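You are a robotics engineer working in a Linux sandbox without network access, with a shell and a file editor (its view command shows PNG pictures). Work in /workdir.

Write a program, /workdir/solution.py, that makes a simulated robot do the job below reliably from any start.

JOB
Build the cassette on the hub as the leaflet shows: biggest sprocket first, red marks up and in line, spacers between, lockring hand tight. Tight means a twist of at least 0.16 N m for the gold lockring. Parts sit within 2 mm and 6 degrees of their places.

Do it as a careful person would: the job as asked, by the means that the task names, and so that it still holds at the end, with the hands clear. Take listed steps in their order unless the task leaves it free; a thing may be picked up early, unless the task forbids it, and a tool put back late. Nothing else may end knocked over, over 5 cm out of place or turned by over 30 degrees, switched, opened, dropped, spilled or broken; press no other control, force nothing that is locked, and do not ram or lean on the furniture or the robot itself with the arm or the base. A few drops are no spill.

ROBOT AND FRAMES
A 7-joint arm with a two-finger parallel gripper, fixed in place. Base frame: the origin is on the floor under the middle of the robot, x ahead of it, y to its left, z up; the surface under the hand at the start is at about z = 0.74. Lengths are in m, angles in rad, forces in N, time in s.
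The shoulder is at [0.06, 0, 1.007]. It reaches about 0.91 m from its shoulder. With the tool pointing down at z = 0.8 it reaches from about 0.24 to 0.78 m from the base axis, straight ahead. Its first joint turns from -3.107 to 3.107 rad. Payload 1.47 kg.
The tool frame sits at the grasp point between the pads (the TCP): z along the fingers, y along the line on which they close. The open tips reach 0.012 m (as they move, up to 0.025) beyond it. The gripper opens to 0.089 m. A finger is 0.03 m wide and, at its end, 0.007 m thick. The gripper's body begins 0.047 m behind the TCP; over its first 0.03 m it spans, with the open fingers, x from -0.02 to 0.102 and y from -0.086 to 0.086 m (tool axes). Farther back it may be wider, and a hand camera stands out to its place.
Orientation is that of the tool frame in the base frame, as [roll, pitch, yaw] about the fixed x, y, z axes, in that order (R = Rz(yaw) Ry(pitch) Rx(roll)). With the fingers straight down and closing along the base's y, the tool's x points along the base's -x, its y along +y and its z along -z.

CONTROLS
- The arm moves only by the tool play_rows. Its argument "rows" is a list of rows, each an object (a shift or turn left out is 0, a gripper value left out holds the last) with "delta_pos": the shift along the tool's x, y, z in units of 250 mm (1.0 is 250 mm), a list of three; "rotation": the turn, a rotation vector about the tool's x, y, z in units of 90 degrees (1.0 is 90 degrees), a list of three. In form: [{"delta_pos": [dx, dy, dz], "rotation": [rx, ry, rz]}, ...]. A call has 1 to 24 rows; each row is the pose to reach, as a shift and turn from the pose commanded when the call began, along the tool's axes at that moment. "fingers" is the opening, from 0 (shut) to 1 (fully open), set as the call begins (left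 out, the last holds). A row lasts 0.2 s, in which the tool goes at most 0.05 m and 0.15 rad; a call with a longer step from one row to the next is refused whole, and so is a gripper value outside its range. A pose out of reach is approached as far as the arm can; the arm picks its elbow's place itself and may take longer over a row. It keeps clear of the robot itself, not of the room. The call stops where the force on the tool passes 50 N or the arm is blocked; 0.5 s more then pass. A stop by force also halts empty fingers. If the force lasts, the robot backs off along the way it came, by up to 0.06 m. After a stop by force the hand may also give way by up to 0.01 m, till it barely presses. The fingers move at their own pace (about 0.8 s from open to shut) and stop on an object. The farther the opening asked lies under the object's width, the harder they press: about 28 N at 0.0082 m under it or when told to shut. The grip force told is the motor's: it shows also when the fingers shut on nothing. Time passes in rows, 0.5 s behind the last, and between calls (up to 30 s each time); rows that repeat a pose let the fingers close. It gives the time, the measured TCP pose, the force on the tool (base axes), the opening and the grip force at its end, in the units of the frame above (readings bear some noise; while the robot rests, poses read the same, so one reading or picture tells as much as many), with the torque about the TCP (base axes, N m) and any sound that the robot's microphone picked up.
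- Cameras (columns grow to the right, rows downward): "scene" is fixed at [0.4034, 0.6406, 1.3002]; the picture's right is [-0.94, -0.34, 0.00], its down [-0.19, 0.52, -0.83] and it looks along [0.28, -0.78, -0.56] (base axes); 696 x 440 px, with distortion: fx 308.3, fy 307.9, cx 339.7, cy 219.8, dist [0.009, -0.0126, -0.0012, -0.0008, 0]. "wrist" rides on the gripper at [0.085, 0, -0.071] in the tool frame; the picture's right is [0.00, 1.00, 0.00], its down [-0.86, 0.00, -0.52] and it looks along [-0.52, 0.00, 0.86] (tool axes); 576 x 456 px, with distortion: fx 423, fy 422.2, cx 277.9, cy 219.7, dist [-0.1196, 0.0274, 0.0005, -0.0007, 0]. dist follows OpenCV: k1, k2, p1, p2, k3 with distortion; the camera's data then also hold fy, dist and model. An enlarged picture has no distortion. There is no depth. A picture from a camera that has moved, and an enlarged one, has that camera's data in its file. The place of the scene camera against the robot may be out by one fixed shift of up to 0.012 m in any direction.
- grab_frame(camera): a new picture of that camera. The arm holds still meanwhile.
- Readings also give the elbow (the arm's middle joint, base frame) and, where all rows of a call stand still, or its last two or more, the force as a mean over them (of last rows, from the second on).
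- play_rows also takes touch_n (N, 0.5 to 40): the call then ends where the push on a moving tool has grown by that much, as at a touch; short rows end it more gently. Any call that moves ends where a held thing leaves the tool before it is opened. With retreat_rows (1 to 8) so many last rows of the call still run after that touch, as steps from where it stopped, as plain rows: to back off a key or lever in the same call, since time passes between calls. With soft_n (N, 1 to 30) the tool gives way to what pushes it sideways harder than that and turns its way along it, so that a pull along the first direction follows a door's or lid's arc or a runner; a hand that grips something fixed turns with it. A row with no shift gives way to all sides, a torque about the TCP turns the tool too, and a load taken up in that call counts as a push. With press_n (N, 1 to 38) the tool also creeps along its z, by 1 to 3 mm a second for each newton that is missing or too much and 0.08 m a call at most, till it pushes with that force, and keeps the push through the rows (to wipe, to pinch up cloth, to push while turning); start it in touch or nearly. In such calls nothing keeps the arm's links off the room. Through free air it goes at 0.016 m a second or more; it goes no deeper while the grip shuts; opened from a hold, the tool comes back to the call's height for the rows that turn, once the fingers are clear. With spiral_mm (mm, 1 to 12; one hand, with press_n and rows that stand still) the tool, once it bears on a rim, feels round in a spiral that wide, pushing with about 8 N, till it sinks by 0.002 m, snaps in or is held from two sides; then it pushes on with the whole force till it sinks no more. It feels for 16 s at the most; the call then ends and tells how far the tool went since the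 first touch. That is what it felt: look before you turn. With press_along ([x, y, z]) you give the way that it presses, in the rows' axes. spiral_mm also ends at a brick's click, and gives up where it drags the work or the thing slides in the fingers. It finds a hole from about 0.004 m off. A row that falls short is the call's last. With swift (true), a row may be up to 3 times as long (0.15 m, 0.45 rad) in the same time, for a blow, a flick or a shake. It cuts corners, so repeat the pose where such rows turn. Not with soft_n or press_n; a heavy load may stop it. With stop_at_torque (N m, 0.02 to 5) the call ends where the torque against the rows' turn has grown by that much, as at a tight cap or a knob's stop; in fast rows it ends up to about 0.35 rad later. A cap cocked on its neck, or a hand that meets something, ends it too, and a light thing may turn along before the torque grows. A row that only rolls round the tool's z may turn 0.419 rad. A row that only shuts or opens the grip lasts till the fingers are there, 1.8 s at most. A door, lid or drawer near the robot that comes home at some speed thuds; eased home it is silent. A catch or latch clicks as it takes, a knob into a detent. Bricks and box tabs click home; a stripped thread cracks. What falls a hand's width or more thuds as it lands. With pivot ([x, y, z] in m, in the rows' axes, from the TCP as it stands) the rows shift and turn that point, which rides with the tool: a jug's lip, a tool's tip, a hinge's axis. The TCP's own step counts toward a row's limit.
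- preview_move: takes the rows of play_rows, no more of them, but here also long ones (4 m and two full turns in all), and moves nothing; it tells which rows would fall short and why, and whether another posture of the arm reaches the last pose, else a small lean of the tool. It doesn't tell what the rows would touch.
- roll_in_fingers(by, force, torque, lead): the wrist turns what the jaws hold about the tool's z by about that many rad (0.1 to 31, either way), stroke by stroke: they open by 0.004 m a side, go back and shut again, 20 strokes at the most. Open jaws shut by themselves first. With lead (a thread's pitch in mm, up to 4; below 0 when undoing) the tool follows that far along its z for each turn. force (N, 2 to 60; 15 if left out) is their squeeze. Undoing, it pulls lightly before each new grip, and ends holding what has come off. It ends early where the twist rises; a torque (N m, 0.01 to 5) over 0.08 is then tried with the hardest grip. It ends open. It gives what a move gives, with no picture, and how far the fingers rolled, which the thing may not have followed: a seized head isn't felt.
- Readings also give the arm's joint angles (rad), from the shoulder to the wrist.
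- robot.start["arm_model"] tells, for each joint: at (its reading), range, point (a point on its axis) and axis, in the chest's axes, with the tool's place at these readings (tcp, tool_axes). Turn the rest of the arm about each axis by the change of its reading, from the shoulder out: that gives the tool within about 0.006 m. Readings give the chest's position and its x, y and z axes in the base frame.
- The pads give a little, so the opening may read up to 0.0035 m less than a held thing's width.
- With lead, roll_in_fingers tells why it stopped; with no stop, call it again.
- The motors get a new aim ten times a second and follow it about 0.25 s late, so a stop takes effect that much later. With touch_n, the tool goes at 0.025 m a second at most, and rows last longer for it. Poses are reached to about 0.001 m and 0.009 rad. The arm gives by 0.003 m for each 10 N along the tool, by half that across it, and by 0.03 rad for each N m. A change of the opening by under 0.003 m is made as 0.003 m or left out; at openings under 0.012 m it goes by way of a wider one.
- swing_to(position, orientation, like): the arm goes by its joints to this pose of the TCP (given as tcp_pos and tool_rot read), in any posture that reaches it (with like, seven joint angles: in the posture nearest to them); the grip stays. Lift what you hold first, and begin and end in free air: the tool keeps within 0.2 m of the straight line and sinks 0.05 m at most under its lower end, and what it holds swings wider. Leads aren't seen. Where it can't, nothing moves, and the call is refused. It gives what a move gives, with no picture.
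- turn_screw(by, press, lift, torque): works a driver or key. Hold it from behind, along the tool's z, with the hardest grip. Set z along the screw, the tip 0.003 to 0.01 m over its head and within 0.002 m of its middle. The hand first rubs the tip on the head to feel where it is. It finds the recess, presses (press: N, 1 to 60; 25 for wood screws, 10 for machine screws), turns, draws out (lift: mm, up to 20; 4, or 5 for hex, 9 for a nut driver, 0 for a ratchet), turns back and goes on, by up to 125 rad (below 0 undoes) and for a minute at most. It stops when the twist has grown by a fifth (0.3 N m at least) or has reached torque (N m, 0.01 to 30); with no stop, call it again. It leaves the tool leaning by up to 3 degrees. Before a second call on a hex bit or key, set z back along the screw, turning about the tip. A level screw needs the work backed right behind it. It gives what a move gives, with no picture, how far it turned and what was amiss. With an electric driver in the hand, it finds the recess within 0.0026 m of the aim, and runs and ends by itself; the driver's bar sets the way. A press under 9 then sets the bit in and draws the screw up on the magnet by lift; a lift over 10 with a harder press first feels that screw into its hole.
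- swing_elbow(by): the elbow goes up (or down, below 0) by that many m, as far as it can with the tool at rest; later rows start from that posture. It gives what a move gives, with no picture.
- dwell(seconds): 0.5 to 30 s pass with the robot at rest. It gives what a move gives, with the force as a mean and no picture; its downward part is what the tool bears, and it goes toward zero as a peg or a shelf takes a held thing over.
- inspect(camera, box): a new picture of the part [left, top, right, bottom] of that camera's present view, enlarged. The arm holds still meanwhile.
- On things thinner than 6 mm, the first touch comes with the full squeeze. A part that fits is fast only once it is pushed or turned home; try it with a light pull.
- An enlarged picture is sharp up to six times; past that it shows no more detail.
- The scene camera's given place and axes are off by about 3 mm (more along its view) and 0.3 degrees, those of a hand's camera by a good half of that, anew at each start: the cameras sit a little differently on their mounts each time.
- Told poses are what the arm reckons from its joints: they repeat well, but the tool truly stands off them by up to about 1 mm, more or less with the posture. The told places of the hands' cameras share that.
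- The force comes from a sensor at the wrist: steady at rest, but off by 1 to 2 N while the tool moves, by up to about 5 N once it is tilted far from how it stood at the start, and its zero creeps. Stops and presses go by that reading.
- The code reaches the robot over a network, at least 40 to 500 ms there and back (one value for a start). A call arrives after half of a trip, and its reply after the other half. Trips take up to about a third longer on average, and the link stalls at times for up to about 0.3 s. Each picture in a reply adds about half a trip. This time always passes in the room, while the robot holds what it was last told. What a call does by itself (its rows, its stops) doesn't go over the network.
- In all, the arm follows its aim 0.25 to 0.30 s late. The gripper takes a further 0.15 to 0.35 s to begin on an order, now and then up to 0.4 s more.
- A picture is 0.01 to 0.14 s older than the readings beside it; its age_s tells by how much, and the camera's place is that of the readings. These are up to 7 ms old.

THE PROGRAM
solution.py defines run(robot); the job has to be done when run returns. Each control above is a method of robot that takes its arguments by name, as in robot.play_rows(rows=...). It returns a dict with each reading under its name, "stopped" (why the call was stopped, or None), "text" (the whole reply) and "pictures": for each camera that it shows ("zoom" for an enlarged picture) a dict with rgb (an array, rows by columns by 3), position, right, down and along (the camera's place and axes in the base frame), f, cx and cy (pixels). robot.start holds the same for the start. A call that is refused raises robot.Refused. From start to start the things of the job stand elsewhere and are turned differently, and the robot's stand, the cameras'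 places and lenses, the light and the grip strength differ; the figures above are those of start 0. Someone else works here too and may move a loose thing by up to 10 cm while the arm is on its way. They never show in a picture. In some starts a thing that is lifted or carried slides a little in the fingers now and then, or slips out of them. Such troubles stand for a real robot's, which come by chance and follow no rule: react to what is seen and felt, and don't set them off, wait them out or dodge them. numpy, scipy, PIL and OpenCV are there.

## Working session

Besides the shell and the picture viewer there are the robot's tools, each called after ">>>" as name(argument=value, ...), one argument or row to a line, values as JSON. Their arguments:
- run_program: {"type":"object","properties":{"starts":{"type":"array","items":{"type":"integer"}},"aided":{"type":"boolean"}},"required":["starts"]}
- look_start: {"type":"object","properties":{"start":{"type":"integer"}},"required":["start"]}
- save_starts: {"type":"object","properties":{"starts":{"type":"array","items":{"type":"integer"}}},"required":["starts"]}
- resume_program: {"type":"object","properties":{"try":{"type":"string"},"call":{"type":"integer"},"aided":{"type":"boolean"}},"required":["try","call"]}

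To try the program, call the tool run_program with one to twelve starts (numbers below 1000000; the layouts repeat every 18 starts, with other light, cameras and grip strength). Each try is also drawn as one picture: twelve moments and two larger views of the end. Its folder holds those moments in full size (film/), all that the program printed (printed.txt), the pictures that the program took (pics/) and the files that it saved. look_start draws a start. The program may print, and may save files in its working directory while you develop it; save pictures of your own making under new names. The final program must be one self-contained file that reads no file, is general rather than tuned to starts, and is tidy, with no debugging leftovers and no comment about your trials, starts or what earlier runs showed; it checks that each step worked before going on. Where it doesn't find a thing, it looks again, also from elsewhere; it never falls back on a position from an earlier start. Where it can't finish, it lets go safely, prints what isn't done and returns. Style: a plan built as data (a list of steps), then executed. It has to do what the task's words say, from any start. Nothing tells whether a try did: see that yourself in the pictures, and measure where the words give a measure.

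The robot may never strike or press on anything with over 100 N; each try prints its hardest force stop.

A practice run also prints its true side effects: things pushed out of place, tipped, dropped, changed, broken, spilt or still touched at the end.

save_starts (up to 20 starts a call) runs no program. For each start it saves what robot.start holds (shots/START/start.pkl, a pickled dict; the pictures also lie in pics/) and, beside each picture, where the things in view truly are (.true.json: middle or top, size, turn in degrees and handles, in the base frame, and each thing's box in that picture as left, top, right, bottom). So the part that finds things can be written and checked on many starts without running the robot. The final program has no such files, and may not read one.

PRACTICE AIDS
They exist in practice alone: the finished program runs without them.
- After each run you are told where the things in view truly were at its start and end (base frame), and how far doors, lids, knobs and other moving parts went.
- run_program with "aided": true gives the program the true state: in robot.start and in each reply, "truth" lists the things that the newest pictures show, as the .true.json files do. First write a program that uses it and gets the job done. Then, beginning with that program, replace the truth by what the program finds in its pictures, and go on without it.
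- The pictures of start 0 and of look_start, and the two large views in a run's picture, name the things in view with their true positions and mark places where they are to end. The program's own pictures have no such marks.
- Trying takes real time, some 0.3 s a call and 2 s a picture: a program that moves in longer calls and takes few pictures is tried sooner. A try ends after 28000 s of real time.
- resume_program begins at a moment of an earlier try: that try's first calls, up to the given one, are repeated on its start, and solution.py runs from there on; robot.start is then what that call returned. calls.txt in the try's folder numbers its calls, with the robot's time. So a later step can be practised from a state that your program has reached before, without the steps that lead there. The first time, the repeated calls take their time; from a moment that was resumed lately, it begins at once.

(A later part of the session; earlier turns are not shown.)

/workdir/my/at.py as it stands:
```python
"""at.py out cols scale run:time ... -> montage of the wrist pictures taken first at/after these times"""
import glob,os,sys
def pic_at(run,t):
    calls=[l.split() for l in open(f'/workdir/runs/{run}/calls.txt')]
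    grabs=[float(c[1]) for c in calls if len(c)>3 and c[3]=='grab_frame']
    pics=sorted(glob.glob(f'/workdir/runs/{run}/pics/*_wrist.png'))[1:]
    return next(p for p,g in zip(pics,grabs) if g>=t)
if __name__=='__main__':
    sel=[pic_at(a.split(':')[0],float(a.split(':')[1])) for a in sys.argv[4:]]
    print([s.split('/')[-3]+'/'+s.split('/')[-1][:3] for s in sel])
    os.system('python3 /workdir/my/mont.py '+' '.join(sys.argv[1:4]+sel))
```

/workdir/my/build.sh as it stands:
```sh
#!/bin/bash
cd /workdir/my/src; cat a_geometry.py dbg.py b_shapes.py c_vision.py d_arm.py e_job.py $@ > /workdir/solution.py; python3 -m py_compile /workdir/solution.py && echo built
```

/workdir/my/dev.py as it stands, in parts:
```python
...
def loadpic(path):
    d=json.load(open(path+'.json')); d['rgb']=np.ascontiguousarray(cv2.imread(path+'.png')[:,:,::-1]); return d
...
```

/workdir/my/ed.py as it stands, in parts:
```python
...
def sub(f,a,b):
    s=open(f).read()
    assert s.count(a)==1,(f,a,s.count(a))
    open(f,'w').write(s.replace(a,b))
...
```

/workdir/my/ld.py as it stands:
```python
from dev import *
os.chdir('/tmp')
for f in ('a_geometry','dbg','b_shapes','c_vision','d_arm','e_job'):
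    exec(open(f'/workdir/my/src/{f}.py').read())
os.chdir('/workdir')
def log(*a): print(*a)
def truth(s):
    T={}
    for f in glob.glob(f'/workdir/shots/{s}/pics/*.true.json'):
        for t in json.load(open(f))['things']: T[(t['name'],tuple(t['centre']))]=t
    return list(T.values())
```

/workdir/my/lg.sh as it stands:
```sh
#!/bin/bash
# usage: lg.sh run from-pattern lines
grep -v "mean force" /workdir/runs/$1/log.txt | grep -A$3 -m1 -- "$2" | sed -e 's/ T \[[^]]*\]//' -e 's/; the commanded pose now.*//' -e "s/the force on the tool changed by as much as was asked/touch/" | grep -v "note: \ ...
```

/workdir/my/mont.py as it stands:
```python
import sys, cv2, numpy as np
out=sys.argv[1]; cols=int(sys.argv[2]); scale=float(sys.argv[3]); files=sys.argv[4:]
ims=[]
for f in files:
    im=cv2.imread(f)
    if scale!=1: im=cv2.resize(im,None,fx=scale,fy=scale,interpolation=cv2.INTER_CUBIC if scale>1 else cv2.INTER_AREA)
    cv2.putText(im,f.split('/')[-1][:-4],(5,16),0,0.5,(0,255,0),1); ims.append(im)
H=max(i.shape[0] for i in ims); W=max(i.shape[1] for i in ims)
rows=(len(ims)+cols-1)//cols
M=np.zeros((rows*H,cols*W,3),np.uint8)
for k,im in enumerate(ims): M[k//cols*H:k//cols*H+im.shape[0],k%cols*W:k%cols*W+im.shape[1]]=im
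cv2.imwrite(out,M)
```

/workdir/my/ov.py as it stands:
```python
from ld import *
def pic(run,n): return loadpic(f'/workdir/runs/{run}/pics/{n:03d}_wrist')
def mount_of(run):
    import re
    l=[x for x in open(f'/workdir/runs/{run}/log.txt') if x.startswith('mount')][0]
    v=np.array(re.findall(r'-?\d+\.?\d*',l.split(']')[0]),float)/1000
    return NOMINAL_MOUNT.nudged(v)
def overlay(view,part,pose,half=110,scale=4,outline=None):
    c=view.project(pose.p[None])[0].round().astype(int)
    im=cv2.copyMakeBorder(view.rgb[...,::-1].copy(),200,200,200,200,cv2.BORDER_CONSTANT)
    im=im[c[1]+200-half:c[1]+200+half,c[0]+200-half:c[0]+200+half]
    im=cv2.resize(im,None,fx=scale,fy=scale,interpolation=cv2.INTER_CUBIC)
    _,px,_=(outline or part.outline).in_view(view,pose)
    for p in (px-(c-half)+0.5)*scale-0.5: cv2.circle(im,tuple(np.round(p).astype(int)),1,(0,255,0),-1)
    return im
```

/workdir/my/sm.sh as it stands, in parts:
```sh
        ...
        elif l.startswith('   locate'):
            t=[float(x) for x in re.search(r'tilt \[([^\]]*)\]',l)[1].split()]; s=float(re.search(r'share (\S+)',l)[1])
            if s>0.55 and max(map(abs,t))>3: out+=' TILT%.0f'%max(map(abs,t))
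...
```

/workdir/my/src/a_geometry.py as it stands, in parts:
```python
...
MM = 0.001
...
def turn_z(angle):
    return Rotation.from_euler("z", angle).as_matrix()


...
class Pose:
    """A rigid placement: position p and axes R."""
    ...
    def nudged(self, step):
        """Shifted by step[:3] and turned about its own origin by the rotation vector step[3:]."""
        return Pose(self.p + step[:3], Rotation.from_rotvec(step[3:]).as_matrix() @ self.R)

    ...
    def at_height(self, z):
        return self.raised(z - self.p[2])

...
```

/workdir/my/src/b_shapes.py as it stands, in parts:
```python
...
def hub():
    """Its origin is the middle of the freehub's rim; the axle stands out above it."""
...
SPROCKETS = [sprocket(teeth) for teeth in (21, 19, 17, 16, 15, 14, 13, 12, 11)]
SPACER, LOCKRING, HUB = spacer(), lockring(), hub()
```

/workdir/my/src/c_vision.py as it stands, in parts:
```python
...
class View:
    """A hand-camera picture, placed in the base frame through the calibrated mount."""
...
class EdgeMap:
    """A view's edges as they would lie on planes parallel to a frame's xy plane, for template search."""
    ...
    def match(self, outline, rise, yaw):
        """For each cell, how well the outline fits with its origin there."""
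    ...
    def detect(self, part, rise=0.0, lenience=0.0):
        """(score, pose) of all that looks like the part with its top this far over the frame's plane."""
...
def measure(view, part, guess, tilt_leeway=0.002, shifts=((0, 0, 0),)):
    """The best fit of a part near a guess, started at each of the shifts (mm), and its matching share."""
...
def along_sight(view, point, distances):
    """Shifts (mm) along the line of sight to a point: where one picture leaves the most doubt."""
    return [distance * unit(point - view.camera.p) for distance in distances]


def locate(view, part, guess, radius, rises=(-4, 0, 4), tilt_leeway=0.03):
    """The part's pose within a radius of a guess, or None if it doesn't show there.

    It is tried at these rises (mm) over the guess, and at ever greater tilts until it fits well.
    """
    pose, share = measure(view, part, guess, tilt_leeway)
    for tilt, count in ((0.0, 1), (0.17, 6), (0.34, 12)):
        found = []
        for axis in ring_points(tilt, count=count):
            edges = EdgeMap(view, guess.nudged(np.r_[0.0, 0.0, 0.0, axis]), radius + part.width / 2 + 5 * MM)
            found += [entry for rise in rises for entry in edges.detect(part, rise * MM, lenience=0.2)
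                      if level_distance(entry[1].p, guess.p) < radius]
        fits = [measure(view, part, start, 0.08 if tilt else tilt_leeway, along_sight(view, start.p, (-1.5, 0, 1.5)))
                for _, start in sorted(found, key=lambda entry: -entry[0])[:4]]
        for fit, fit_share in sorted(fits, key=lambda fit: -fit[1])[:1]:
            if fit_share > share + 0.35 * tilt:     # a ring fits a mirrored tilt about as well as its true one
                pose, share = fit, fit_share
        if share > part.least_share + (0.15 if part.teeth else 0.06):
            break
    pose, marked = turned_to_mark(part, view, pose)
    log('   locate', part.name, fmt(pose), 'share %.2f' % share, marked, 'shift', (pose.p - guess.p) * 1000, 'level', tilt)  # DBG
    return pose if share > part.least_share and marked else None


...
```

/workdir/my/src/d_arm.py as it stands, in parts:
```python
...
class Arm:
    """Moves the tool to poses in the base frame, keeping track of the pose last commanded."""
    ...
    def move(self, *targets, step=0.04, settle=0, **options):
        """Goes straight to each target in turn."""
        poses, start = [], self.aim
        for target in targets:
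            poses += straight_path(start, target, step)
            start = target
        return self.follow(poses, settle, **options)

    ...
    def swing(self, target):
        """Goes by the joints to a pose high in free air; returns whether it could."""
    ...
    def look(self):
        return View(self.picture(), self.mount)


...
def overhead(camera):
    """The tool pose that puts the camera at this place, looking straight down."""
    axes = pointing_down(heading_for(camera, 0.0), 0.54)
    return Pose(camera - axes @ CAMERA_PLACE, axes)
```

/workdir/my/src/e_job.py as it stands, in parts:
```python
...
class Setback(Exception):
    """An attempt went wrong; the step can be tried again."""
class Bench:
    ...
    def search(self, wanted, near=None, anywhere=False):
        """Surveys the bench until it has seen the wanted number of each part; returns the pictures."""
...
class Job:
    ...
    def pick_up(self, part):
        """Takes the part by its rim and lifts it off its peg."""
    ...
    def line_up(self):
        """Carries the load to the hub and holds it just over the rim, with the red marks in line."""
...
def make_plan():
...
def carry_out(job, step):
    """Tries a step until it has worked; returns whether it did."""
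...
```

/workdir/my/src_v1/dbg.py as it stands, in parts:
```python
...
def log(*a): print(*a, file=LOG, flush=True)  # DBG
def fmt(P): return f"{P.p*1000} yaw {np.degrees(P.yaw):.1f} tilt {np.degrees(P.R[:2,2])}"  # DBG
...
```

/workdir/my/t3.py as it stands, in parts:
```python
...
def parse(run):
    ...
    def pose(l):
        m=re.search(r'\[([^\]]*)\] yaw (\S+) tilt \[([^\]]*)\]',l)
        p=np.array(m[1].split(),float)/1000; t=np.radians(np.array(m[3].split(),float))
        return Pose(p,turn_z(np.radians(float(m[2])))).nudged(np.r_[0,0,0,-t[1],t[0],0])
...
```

```bash
cd /workdir/my; cat > crop.py <<'E'
"""crop.py out cols scale x0 y0 x1 y1 run:time ..."""
import sys,cv2,numpy as np
from at import pic_at
out=sys.argv[1]; cols=int(sys.argv[2]); sc=float(sys.argv[3]); x0,y0,x1,y1=map(int,sys.argv[4:8]); ims=[]
for a in sys.argv[8:]:
    r,t=a.split(':'); f=pic_at(r,float(t)); im=cv2.resize(cv2.imread(f)[y0:y1,x0:x1],None,fx=sc,fy=sc,interpolation=cv2.INTER_CUBIC)
    cv2.putText(im,r+'/'+f.split('/')[-1][:3],(5,16),0,0.5,(0,255,0),1); ims.append(im)
while len(ims)%cols: ims.append(ims[0]*0)
cv2.imwrite(out,np.vstack([np.hstack(ims[i:i+cols]) for i in range(0,len(ims),cols)]))
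E
python3 crop.py /tmp/m.png 3 1.5 100 160 470 440 026_start5:48.8 026_start5:59.9 026_start5:639.4 026_start4:441.3 026_start4:445.8 026_start2:247.2; ./lg.sh 026_start5 "===== put on the 21" 24 190
```

```text
===== put on the 21-tooth sprocket
  grip: cost 0.3 wrists -23 -86 lean 0 gap 42.9 dist 401 contact -3.2
  above t 31.5 p [339.2 101.8 814.1] err [ 0.08 -0.47  0.49  1.17  1.08 -1.  ] F [0.1, 0.0, 0.2] w 0.0888 g 0.0 q [-0.61 -0.16]
   locate 21-tooth sprocket [338.18 104.16 777.12] yaw 163.5 tilt [-0.12 -0.14] share 0.99 True shift [-0.94  1.89  0.62] level 0.0
  grip: cost 0.3 wrists -23 -86 lean 0 gap 45.0 dist 404 contact -3.2
  down t 35.7 p [338.3 103.6 786.2] err [ 0.12 -0.56 -0.02  1.16  1.09 -4.57] F [-0.2, 0.1, 0.0] w 0.0888 g 0.1 q [-0.64 -0.2 ]
  grip t 37.1 p [338.3 103.6 786.5] err [ 0.12 -0.56  0.28  1.16  1.09 -4.57] F [-0.3, 0.1, 1.4] w 0.0868 g 27.7 q [-0.64 -0.2 ]
  weight 0.60 of 0.88
   unwinding [1.686, -0.574, -2.061, 1.812, -0.569, 1.108, -1.222]
  sight t 48.8 p [ 523.9 -285.9  896.9] err [ 0.23  0.   -0.48  0.44  0.14 -0.92] F [-0.5, -0.2, -0.6] w 0.0868 g 28.2 q [-2.05 -1.22]
   hub [ 551.91 -239.06  856.66] yaw -179.7 tilt [ 0.   -0.01] share 0.69 moved [ 0.28 -0.72 -3.54]
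   locate 21-tooth sprocket [ 523.93 -285.96  888.21] yaw 163.1 tilt [-0.02  0.04] share 0.11 True shift [ 0.2  -0.09  0.48] level 0.34
TROUBLE the 21-tooth sprocket doesn't show in the hand
   unwinding [1.684, -0.583, -2.061, 1.813, -0.579, 1.103, -1.216]
  sight t 59.9 p [ 523.7 -286.9  893.5] err [-0.26  0.34 -0.34 -1.15 -2.62 -0.91] F [-0.2, 0.0, -0.6] w 0.0868 g 28.2 q [-2.06 -1.22]
   hub [ 551.89 -238.72  856.67] yaw -179.6 tilt [ 0.01 -0.01] share 0.69 moved [-0.02  0.34  0.01]
   locate 21-tooth sprocket [ 523.84 -285.98  885.14] yaw 162.7 tilt [0.28 0.25] share 0.13 True shift [0.26 0.29 1.03] level 0.34
TROUBLE the 21-tooth sprocket doesn't show in the hand
  grip: cost 0.3 wrists -23 -86 lean 0 gap 45.0 dist 404 contact -3.2
  above t 82.4 p [338.1 103.2 813.6] err [-0.08  0.   -0.62  4.74  3.13  3.43] F [-0.1, -0.2, 0.4] w 0.0888 g 0.1 q [-0.56 -0.2 ]
   locate 21-tooth sprocket [344.06 109.71 774.95] yaw 159.6 tilt [24.02 20.29] share 0.92 True shift [ 5.87  5.55 -2.17] level 0.34
  grip: cost 0.5 wrists -19 -86 lean 0 gap 42.2 dist 406 contact -3.2
  down t 88.5 p [344.6 110.9 783.5] err [ 0.54  1.19 -0.55 -2.5   0.53 -2.54] F [0.2, 0.0, 0.1] w 0.0888 g 0.2 q [-0.57 -0.17]
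  grip t 89.8 p [344.8 110.7 783.8] err [ 0.74  0.99 -0.25 -2.5   0.53 -2.54] F [0.7, -0.8, 1.3] w 0.0868 g 28.1 q [-0.57 -0.17]
```

View /tmp/m.png

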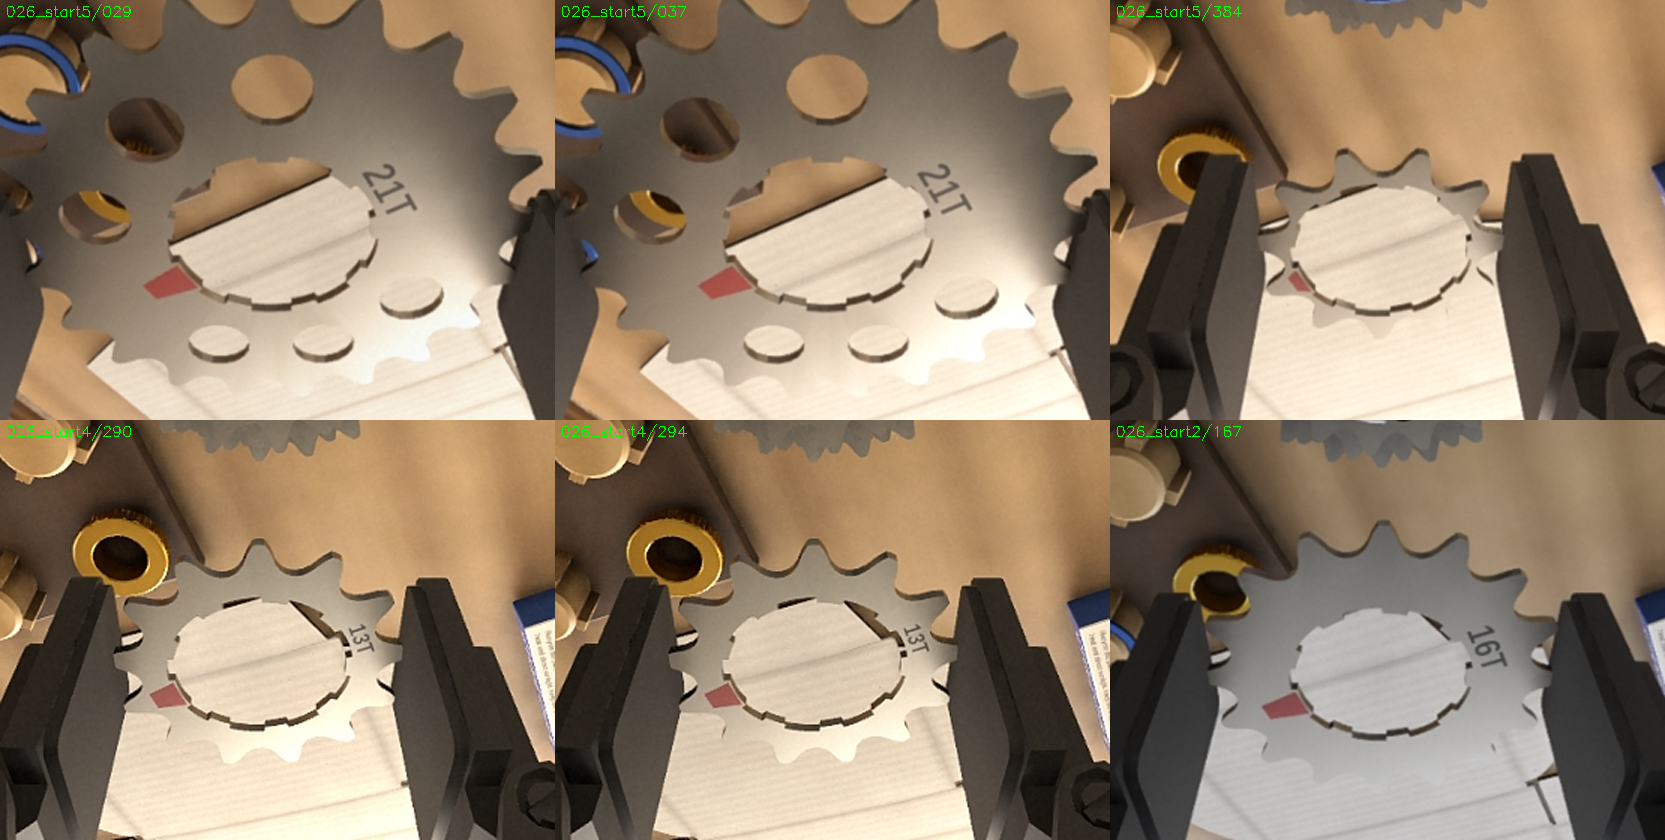

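```bash
cd /workdir/my; cat > t_held.py <<'E'
from ov import *
from at import pic_at
import re,time
def posef(l):
    m=re.search(r'\[([^\]]*)\] yaw (\S+) tilt \[([^\]]*)\]',l)
    p=np.array(m[1].split(),float)/1000; t=np.radians(np.array(m[3].split(),float))
    return Pose(p,turn_z(np.radians(float(m[2])))).nudged(np.r_[0,0,0,-t[1],t[0],0])
PARTS={p.name:p for p in SPROCKETS+[SPACER,LOCKRING]}
def cases(run,stages=('sight','over')):
    L=open(f'/workdir/runs/{run}/log.txt').read().split('\n'); m=mount_of(run); st=None
    for l in L:
        k=re.match(r'  (above|down|grip t|sight|over|hover|insert|LOST)',l)
        if k: st=k[1]; t=float(re.search(r' t (\S+)',l)[1])
        if l.startswith('   locate') and st in stages:
            name=l[10:l.index('[')].strip(); P=posef(l); sh=np.array(re.search(r'shift \[([^\]]*)\]',l)[1].split(),float)/1000
            yield st,t,PARTS[name],P,Pose(P.p-sh,turn_z(P.yaw)),float(re.search(r'share (\S+)',l)[1]),(lambda t=t:View(loadpic(pic_at(run,t)[:-4]),m))
if __name__=='__main__':
    ims=[]
    for run,tt in [('026_start5',48.8),('026_start5',639.4),('026_start4',441.3),('026_start2',247.2),('026_start1',487.3)]:
        for st,t,part,P,guess,share,V in cases(run):
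            if abs(t-tt)<0.05:
                v=V(); found=[]
                e=EdgeMap(v,guess,25*MM+part.width/2)
                for rise in range(-8,22,2):
                    found+=[(s,rise,p) for s,p in e.detect(part,rise*MM,lenience=0.45)[:1]]
                print(run,t,part.name,[(round(s,2),r) for s,r,p in found])
                s,r,p=max(found,key=lambda f:f[0])
                F,sh=measure(v,part,p,0.05,along_sight(v,p.p,(-1.5,0,1.5)))
                print('   in tool axes',v.tool.R.T@(F.p-guess.p)*1000,fmt(F),'%.2f'%sh, 'guess yaw %.1f'%np.degrees(guess.yaw))
                ims.append(overlay(v,part,F,half=170,scale=1.5))
    cv2.imwrite('/tmp/m.png',np.vstack([np.hstack(ims[:3]),np.hstack(ims[3:]+[ims[0]*0])]))
E
python3 t_held.py
```

```text
026_start5 48.8 21-tooth sprocket [(0.33, -2), (0.42, 0), (0.36, 2), (0.23, 4)]
   in tool axes [ 6.74  0.51 -0.49] [ 527.54 -280.29  888.2 ] yaw 180.0 tilt [0.62 0.18] 0.84 guess yaw 163.1
026_start5 639.4 11-tooth sprocket [(0.27, -8), (0.31, -6), (0.38, -4), (0.39, -2), (0.42, 0), (0.37, 2), (0.34, 4), (0.29, 6), (0.26, 8), (0.24, 10), (0.21, 12)]
   in tool axes [-6.21  0.15 -0.84] [ 526.58 -295.07  887.98] yaw 179.3 tilt [1.09 0.77] 0.83 guess yaw 48.7
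026_start4 441.3 13-tooth sprocket [(0.25, -8), (0.3, -6), (0.37, -4), (0.41, -2), (0.45, 0), (0.43, 2), (0.36, 4), (0.31, 6), (0.27, 8), (0.22, 10)]
   in tool axes [-2.49  0.36 -1.94] [689.51 275.11 889.23] yaw -134.9 tilt [2.33 1.56] 0.93 guess yaw -108.4
026_start2 247.2 16-tooth sprocket [(0.22, -6), (0.28, -4), (0.32, -2), (0.34, 0), (0.32, 2), (0.28, 4), (0.22, 6), (0.21, 8)]
   in tool axes [-3.57  0.    0.07] [652.36 238.04 886.54] yaw -135.3 tilt [-0.36  1.35] 0.79 guess yaw -135.4
026_start1 487.3 12-tooth sprocket [(0.31, -8), (0.38, -6), (0.42, -4), (0.46, -2), (0.42, 0), (0.34, 2), (0.34, 4), (0.26, 6), (0.22, 8), (0.21, 10), (0.22, 12)]
   in tool axes [-0.65 -0.01 -0.53] [623.19 209.82 887.06] yaw -134.7 tilt [-0.34  0.09] 0.89 guess yaw -134.7
```

```bash
cd /workdir/my; cat build.sh ed.py; python3 - <<'E'
from ed import *
sub('c_vision.py','edges.detect(part, rise * MM, lenience=0.2)','edges.detect(part, rise * MM, lenience=0.42)')
E
cat > t_held2.py <<'E'
from t_held import *
import sys
log=lambda *a:None
import t_held, ld
ld.log=log
for run in sys.argv[1:]:
    n=0;T=0
    for st,t,part,P,guess,share,V in cases(run):
        v=V(); t0=time.time()
        F=ld.locate(v,part,guess,15*MM,rises=(-3,0,3,6)); T+=time.time()-t0; n+=1
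        if F is None: print(run,t,st,part.name,'NONE')
        elif np.linalg.norm(F.p-P.p)>0.5*MM: print(run,t,st,part.name,'old %.2f'%share,v.tool.R.T@(F.p-P.p)*1000,fmt(F))
    print(run,n,T/max(n,1))
E
python3 t_held2.py 026_start5 026_start4 026_start2 026_start1 2>&1 | grep -v "^   locate"
```

```text
#!/bin/bash
cd /workdir/my/src; cat a_geometry.py dbg.py b_shapes.py c_vision.py d_arm.py e_job.py $@ > /workdir/solution.py; python3 -m py_compile /workdir/solution.py && echo built
import os
os.chdir('/workdir/my/src')
def sub(f,a,b):
    s=open(f).read()
    assert s.count(a)==1,(f,a,s.count(a))
    open(f,'w').write(s.replace(a,b))
def between(f,a,b,new):
    s=open(f).read()
    assert s.count(a)==1,(f,a,s.count(a))
    i=s.index(a); j=s.index(b,i)
    open(f,'w').write(s[:i]+new+s[j:])
026_start5 48.8 sight 21-tooth sprocket old 0.11 [ 6.71  0.29 -0.01] [ 527.54 -280.29  888.19] yaw 180.0 tilt [0.62 0.18]
026_start5 59.9 sight 21-tooth sprocket old 0.13 [6.36 0.41 0.51] [ 527.38 -280.69  884.6 ] yaw 179.9 tilt [0.52 0.38]
026_start5 104.2 sight 21-tooth sprocket old 0.75 [ 0.53  0.02 -0.8 ] [ 509.23 -300.47  884.44] yaw -178.3 tilt [1.33 1.03]
026_start5 106.9 over 21-tooth sprocket old 0.72 [ 0.57  0.02 -0.87] [ 552.28 -238.1   874.38] yaw -180.0 tilt [1.46 1.2 ]
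026_start5 639.4 sight 11-tooth sprocket old 0.23 [-6.39  0.29  0.08] [ 526.55 -295.14  887.91] yaw 179.3 tilt [1.06 0.83]
026_start5 644.1 sight 11-tooth sprocket old 0.20 [-5.86  0.41 -0.46] [ 526.56 -295.62  887.82] yaw 179.3 tilt [1.06 0.81]
026_start5 36 0.3910478883319431
026_start4 441.3 sight 13-tooth sprocket old 0.18 [-2.75  0.74 -0.84] [689.51 275.11 889.23] yaw -134.9 tilt [2.29 1.54]
026_start4 530.4 over spacer old 0.82 [-0.37 -0.09  0.44] [666.05 325.84 876.34] yaw -15.1 tilt [-0.41  0.21]
026_start4 37 0.4364578981657286
026_start2 247.2 sight 16-tooth sprocket old 0.49 [-0.36 -0.   -1.25] [652.37 238.01 886.5 ] yaw -135.4 tilt [-0.34  1.36]
026_start2 252.4 sight 16-tooth sprocket old 0.49 [-0.36 -0.01 -1.25] [652.36 237.85 886.94] yaw -135.3 tilt [-0.38  1.33]
026_start2 321.1 over spacer old 0.79 [ 0.39 -0.01 -0.38] [630.61 292.   876.76] yaw 72.8 tilt [-0.21 -0.16]
026_start2 24 0.42439507444699603
026_start1 396.5 over spacer old 0.82 [-0.37 -0.07  0.39] [595.49 256.16 876.28] yaw -17.5 tilt [-0.44 -0.1 ]
026_start1 487.3 sight 12-tooth sprocket old 0.53 [-0.02 -0.01 -1.7 ] [623.13 209.92 887.18] yaw -134.7 tilt [-0.28  0.03]
026_start1 491.7 sight 12-tooth sprocket old 0.52 [-0.04 -0.   -1.68] [622.73 209.61 886.97] yaw -134.7 tilt [-0.28  0.04]
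026_start1 38 0.4339297821647243
```

```bash
cd /workdir/my; cat > src/x4.py <<'E'


_play = Arm.play
Arm.drop_in = None
def play(self, poses, **options):
    if self.drop_in is None or 'fingers' in options or 'touch_n' in options or 'press_n' in options:
        return _play(self, poses, **options)
    if self.drop_in >= len(poses):
        self.drop_in -= len(poses)
        return _play(self, poses, **options)
    k, self.drop_in, w = self.drop_in, None, self.opening
    if k: _play(self, poses[:k])
    _play(self, (poses[k:] + poses[-1:] * 3)[:3], fingers=min((w + 6 * MM) / 0.09, 1))
    log('  INJECTED drop at', self.tool.p * 1000)
    _play(self, [self.aim], fingers=(w - 11 * MM) / 0.09)
    raise Setback('dropped')
Arm.play = play

def run(robot):
    job, plan = Job(robot), make_plan()
    rng = np.random.default_rng(int(abs(robot.start['joint angles'][0]) * 1e4))
    for step in plan[:6]:
        carry_out(job, step)
    for step in plan[6:-2]:
        part = step.arguments[0]
        log('=====', step.title)
        try:
            job.lost_at = None
            job.pick_up(part)
            job.arm.drop_in = int(rng.integers(0, 24))
            job.line_up()
            job.arm.play([job.arm.aim] * 24)
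        except Setback as e:
            log('TROUBLE', e)
        print(part.name, 'dropped', ((job.arm.tool.p - job.hub.p) * 1000).round(), 'from hub')
        job.load = job.arm.drop_in = None
        job.arm.move(job.arm.aim.at_height(max(job.arm.aim.p[2], 0.93)))
        job.bench.seen[part] = job.bench.seen[part]
    job.arm.swing(overhead(job.hub.p + [-0.08, 0, 0.3]))
    job.arm.look()
    job.arm.swing(overhead((job.hub.p + job.pegs[0]) / 2 + [0, 0, 0.35]))
    job.arm.look()
E
./build.sh x4.py
```

```text
built
```

>>> run_program(
  starts=[6,9],
)

```text
start 6: the program ran to its end; ended at 477 s after 259 calls; force stops 0; side effects: none; picture: runs/027_start6/film.png
truly, at the start (base frame, m): twenty-one tooth sprocket middle [0.281, 0.3, 0.777], turned -62.0 degrees; blue spacer middle [0.501, 0.056, 0.771], turned -38.0 degrees; nineteen tooth sprocket middle [0.357, 0.215, 0.777], turned -60.0 degrees; blue spacer middle [0.552, 0.016, 0.771], turned -38.0 degrees; seventeen tooth sprocket middle [0.427, 0.141, 0.777], turned -24.0 degrees; blue spacer middle [0.602, -0.024, 0.771], turned -38.0 degrees; sixteen tooth sprocket middle [0.36, 0.379, 0.777], turned -74.0 degrees; blue spacer middle [0.541, 0.106, 0.771], turned -38.0 degrees; fifteen tooth sprocket middle [0.422, 0.301, 0.777], turned -39.0 degrees; blue spacer middle [0.591, 0.066, 0.771], turned -38.0 degrees; fourteen tooth sprocket middle [0.489, 0.223, 0.777], turned -30.0 degrees; blue spacer middle [0.641, 0.026, 0.771], turned -38.0 degrees; thirteen tooth sprocket middle [0.433, 0.439, 0.777], turned -68.0 degrees; blue spacer middle [0.581, 0.156, 0.771], turned -38.0 degrees; twelve tooth sprocket middle [0.494, 0.365, 0.777], turned -77.0 degrees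; blue spacer middle [0.631, 0.116, 0.771], turned -38.0 degrees
truly, at the end (base frame, m): twenty-one tooth sprocket middle [0.701, 0.221, 0.825], turned -44.0 degrees; blue spacer middle [0.536, 0.028, 0.764], turned -158.0 degrees; nineteen tooth sprocket middle [0.701, 0.221, 0.829], turned -45.0 degrees; blue spacer middle [0.709, 0.218, 0.856], turned -27.0 degrees; seventeen tooth sprocket middle [0.823, 0.05, 0.744], turned 48.0 degrees; blue spacer middle [0.683, 0.218, 0.849], turned -85.0 degrees; sixteen tooth sprocket middle [0.791, 0.063, 0.746], turned -45.0 degrees; blue spacer middle [0.681, 0.151, 0.741], turned 6.0 degrees; fifteen tooth sprocket middle [0.608, 0.253, 0.749], turned -24.0 degrees; blue spacer middle [0.611, 0.225, 0.741], turned 101.0 degrees; fourteen tooth sprocket middle [0.489, 0.223, 0.777], turned -29.0 degrees; blue spacer middle [0.706, 0.219, 0.851], turned 27.0 degrees; thirteen tooth sprocket middle [0.544, 0.174, 0.755], turned 2.0 degrees; blue spacer middle [0.702, 0.22, 0.831], turned -72.0 degrees; twelve tooth sprocket middle [0.778, 0.131, 0.741], turned 19.0 degrees; eleven tooth sprocket middle [0.623, 0.172, 0.747], turned -46.0 degrees
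17-tooth sprocket dropped [ 0.  1. 42.] from hub
spacer dropped [-19. -80.  53.] from hub
16-tooth sprocket dropped [-0. -0. 44.] from hub
spacer dropped [ 18. -50.  48.] from hub
15-tooth sprocket dropped [-116.    6.   52.] from hub
spacer dropped [ 1.  0. 37.] from hub
14-tooth sprocket dropped [-175.   -6.   53.] from hub
spacer dropped [-1. -0. 24.] from hub
13-tooth sprocket dropped [-202.  157.   52.] from hub
spacer dropped [-106. -116.   52.] from hub
12-tooth sprocket dropped [ 1.  0. 34.] from hub
spacer dropped [-0. -2. 25.] from hub
11-tooth sprocket dropped [ -6. -32.  53.] from hub
lockring dropped [-1.  0. 51.] from hub

start 9: the program ran to its end; ended at 482 s after 245 calls; force stops 0; side effects: none; picture: runs/027_start9/film.png
truly, at the start (base frame, m): twenty-one tooth sprocket middle [0.202, 0.349, 0.777], turned -62.0 degrees; blue spacer middle [0.406, 0.102, 0.771], turned -44.0 degrees; nineteen tooth sprocket middle [0.279, 0.265, 0.777], turned -59.0 degrees; blue spacer middle [0.452, 0.057, 0.771], turned -44.0 degrees; seventeen tooth sprocket middle [0.35, 0.192, 0.777], turned -23.0 degrees; blue spacer middle [0.498, 0.013, 0.771], turned -44.0 degrees; sixteen tooth sprocket middle [0.279, 0.429, 0.777], turned -74.0 degrees; blue spacer middle [0.45, 0.148, 0.771], turned -44.0 degrees; fifteen tooth sprocket middle [0.343, 0.352, 0.777], turned -38.0 degrees; blue spacer middle [0.496, 0.103, 0.771], turned -44.0 degrees; fourteen tooth sprocket middle [0.411, 0.275, 0.777], turned -29.0 degrees; blue spacer middle [0.542, 0.059, 0.771], turned -44.0 degrees; thirteen tooth sprocket middle [0.351, 0.49, 0.777], turned -67.0 degrees; blue spacer middle [0.494, 0.194, 0.771], turned -44.0 degrees; twelve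 tooth sprocket middle [0.414, 0.417, 0.777], turned -76.0 degrees; blue spacer middle [0.541, 0.15, 0.771], turned -44.0 degrees
truly, at the end (base frame, m): 
17-tooth sprocket dropped [ 27. -48.  43.] from hub
spacer dropped [-0. -1. 49.] from hub
16-tooth sprocket dropped [-126.   48.   53.] from hub
spacer dropped [ 27. -46.  48.] from hub
15-tooth sprocket dropped [-1.  0. 22.] from hub
spacer dropped [-96. -50.  83.] from hub
14-tooth sprocket dropped [-185.   19.  -65.] from hub
spacer dropped [-190. -154.   53.] from hub
13-tooth sprocket dropped [ 22. -49.  46.] from hub
spacer dropped [ 26. -46.  47.] from hub
12-tooth sprocket dropped [-86.  65.  53.] from hub
spacer dropped [ -66. -194.   52.] from hub
11-tooth sprocket dropped [ 19. -50.  48.] from hub
lockring dropped [  -8. -153.  -35.] from hub
```

```bash
cd /workdir/my; a=$(ls /workdir/runs/027_start6/pics/*_wrist.png | tail -2); b=$(ls /workdir/runs/027_start9/pics/*_wrist.png | tail -2); python3 mont.py /tmp/m.png 2 1.5 $a $b
```

```text
(no output)
```

View /tmp/m.png

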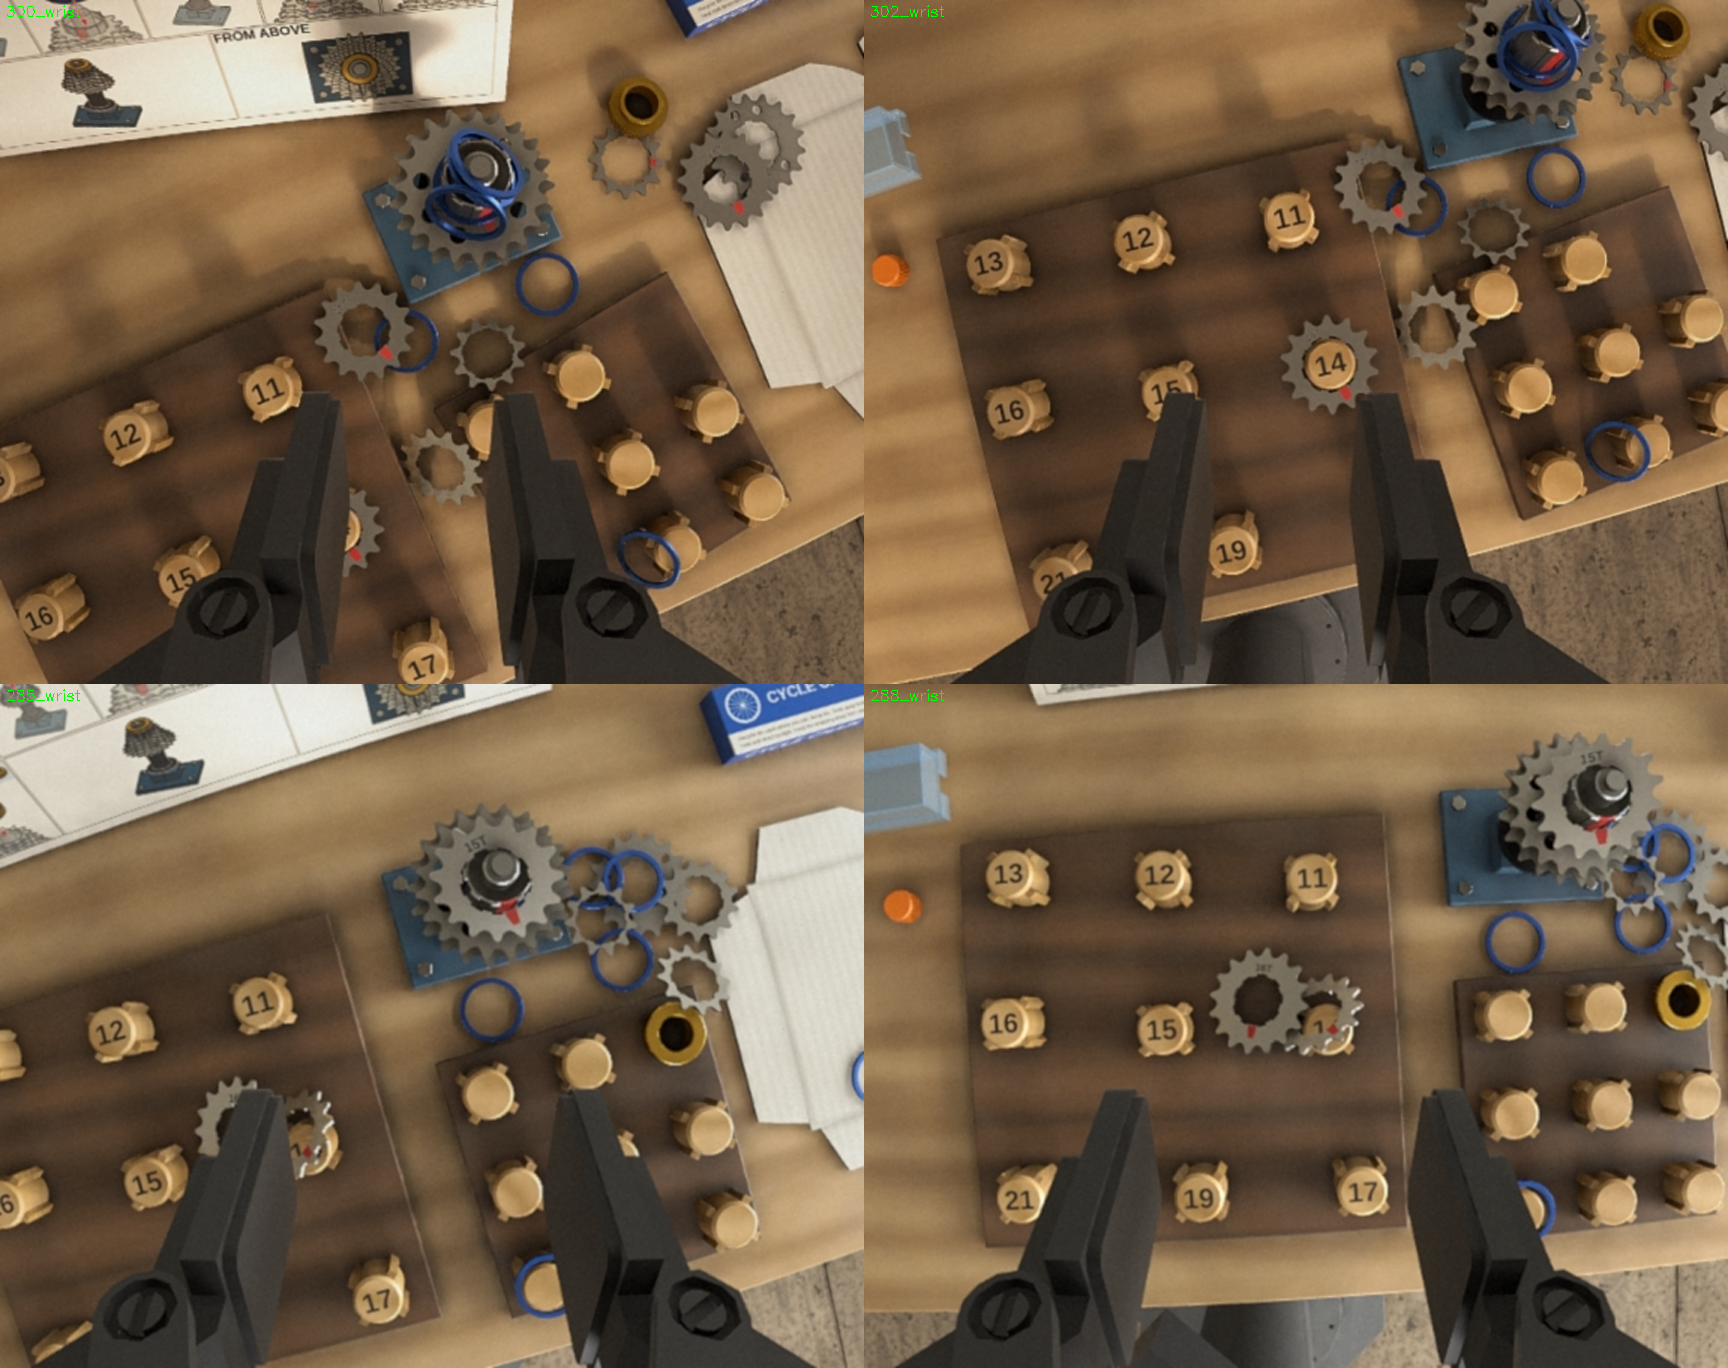

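```bash
cd /workdir/runs; for r in 025_start3 025_start7 026_start* 027_start*; do echo -n "$r: "; grep "^   hub" $r/log.txt | sed 's/.*share \([0-9.]*\).*/\1/' | tr '\n' ' ' | cut -c1-200; echo; done; grep -A8 "find the hub" 026_start11/log.txt | cut -c1-220
```

```text
025_start3: 0.64 0.75 0.68 0.62 0.67 0.78 0.69 0.64 0.67 0.75 0.65 0.76 0.69 0.75 0.68 0.77 0.67 0.77 0.68 0.76 0.71 0.77 0.67 0.76 0.72 0.76 0.69 0.77 0.68 0.72 0.70 0.80 0.69 0.73 0.70 0.75 0.71 0.74 0.37 

025_start7: 0.65 0.78 0.72 0.78 0.72 0.77 0.71 0.78 0.71 0.79 0.73 0.79 0.72 0.77 0.72 0.78 0.71 0.77 0.72 0.77 0.74 0.78 0.72 0.77 0.70 0.77 0.74 0.77 0.72 0.77 0.73 0.78 0.71 0.76 0.74 0.76 0.69 0.75 0.43 

026_start1: 0.70 0.73 0.72 0.72 0.74 0.73 0.74 0.72 0.73 0.73 0.74 0.74 0.74 0.72 0.75 0.73 0.76 0.74 0.75 0.74 0.75 0.75 0.75 0.73 0.76 0.75 0.75 0.72 0.75 0.73 0.75 0.74 0.75 0.74 0.75 0.74 0.71 0.73 0.32 

026_start11: 0.43 0.46 0.49 0.44 0.45 0.47 0.46 0.41 0.49 0.45 0.43 0.49 0.45 0.43 0.53 0.44 0.41 0.48 

026_start14: 0.69 0.75 0.71 0.69 0.72 0.69 0.72 0.71 0.74 0.71 0.72 0.74 0.75 0.71 0.72 0.72 0.73 0.72 0.72 0.73 0.74 0.75 0.73 0.72 0.76 0.76 0.71 0.70 0.75 0.72 0.73 0.73 0.72 0.72 0.68 0.74 0.35 

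026_start2: 0.63 0.70 0.68 0.69 0.67 0.71 0.68 0.69 0.70 0.71 0.68 0.69 0.69 0.71 0.70 0.68 0.67 0.69 0.67 0.67 0.65 

026_start4: 0.71 0.74 0.72 0.77 0.73 0.73 0.74 0.76 0.75 0.74 0.75 0.74 0.73 0.73 0.73 0.72 0.75 0.75 0.73 0.74 0.74 0.75 0.75 0.74 0.77 0.75 0.75 0.74 0.74 0.75 0.75 0.73 0.72 0.75 0.74 0.71 0.72 0.36 

026_start5: 0.64 0.69 0.69 0.69 0.71 0.70 0.70 0.70 0.72 0.69 0.72 0.70 0.70 0.70 0.71 0.71 0.70 0.73 0.70 0.69 0.71 0.72 0.72 0.70 0.70 0.69 0.72 0.70 0.72 0.71 0.71 0.72 0.68 0.70 0.70 0.70 0.69 

027_start6: 0.66 0.72 0.69 0.71 0.71 0.70 0.69 0.71 0.71 0.71 0.71 0.72 0.66 0.56 0.61 0.59 

027_start9: 0.59 0.66 0.68 0.71 0.69 0.70 0.69 0.68 0.69 0.69 0.69 0.49 

===== find the hub
hub candidates [(0.7008830308914185, '[772.84 292.12 857.  ] yaw -136.0 tilt [0. 0.]')]
   hub [771.91 292.23 856.52] yaw -135.2 tilt [ 0. -0.] share 0.43 moved [-0.64 -0.26  1.2 ]
hub [772.55 292.5  855.32] yaw -135.2 tilt [-0. -0.] True r 0.7702466591946169
hub candidates [(0.7266833782196045, '[771.84 291.12 857.  ] yaw 76.0 tilt [0. 0.]')]
   hub [771.83 291.49 856.  ] yaw 77.1 tilt [-0.01  0.01] share 0.46 moved [-0.09  0.   -0.32]
hub [771.92 291.49 856.32] yaw 76.5 tilt [-0.01  0.  ] False r 0.7692818609601378
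hub candidates [(0.6747440099716187, '[772.84 291.12 857.  ] yaw 0.0 tilt [0. 0.]')]
   hub [772.46 290.7  854.37] yaw -0.4 tilt [-0.01 -0.01] share 0.49 moved [-0.2  -0.4  -1.47]
```

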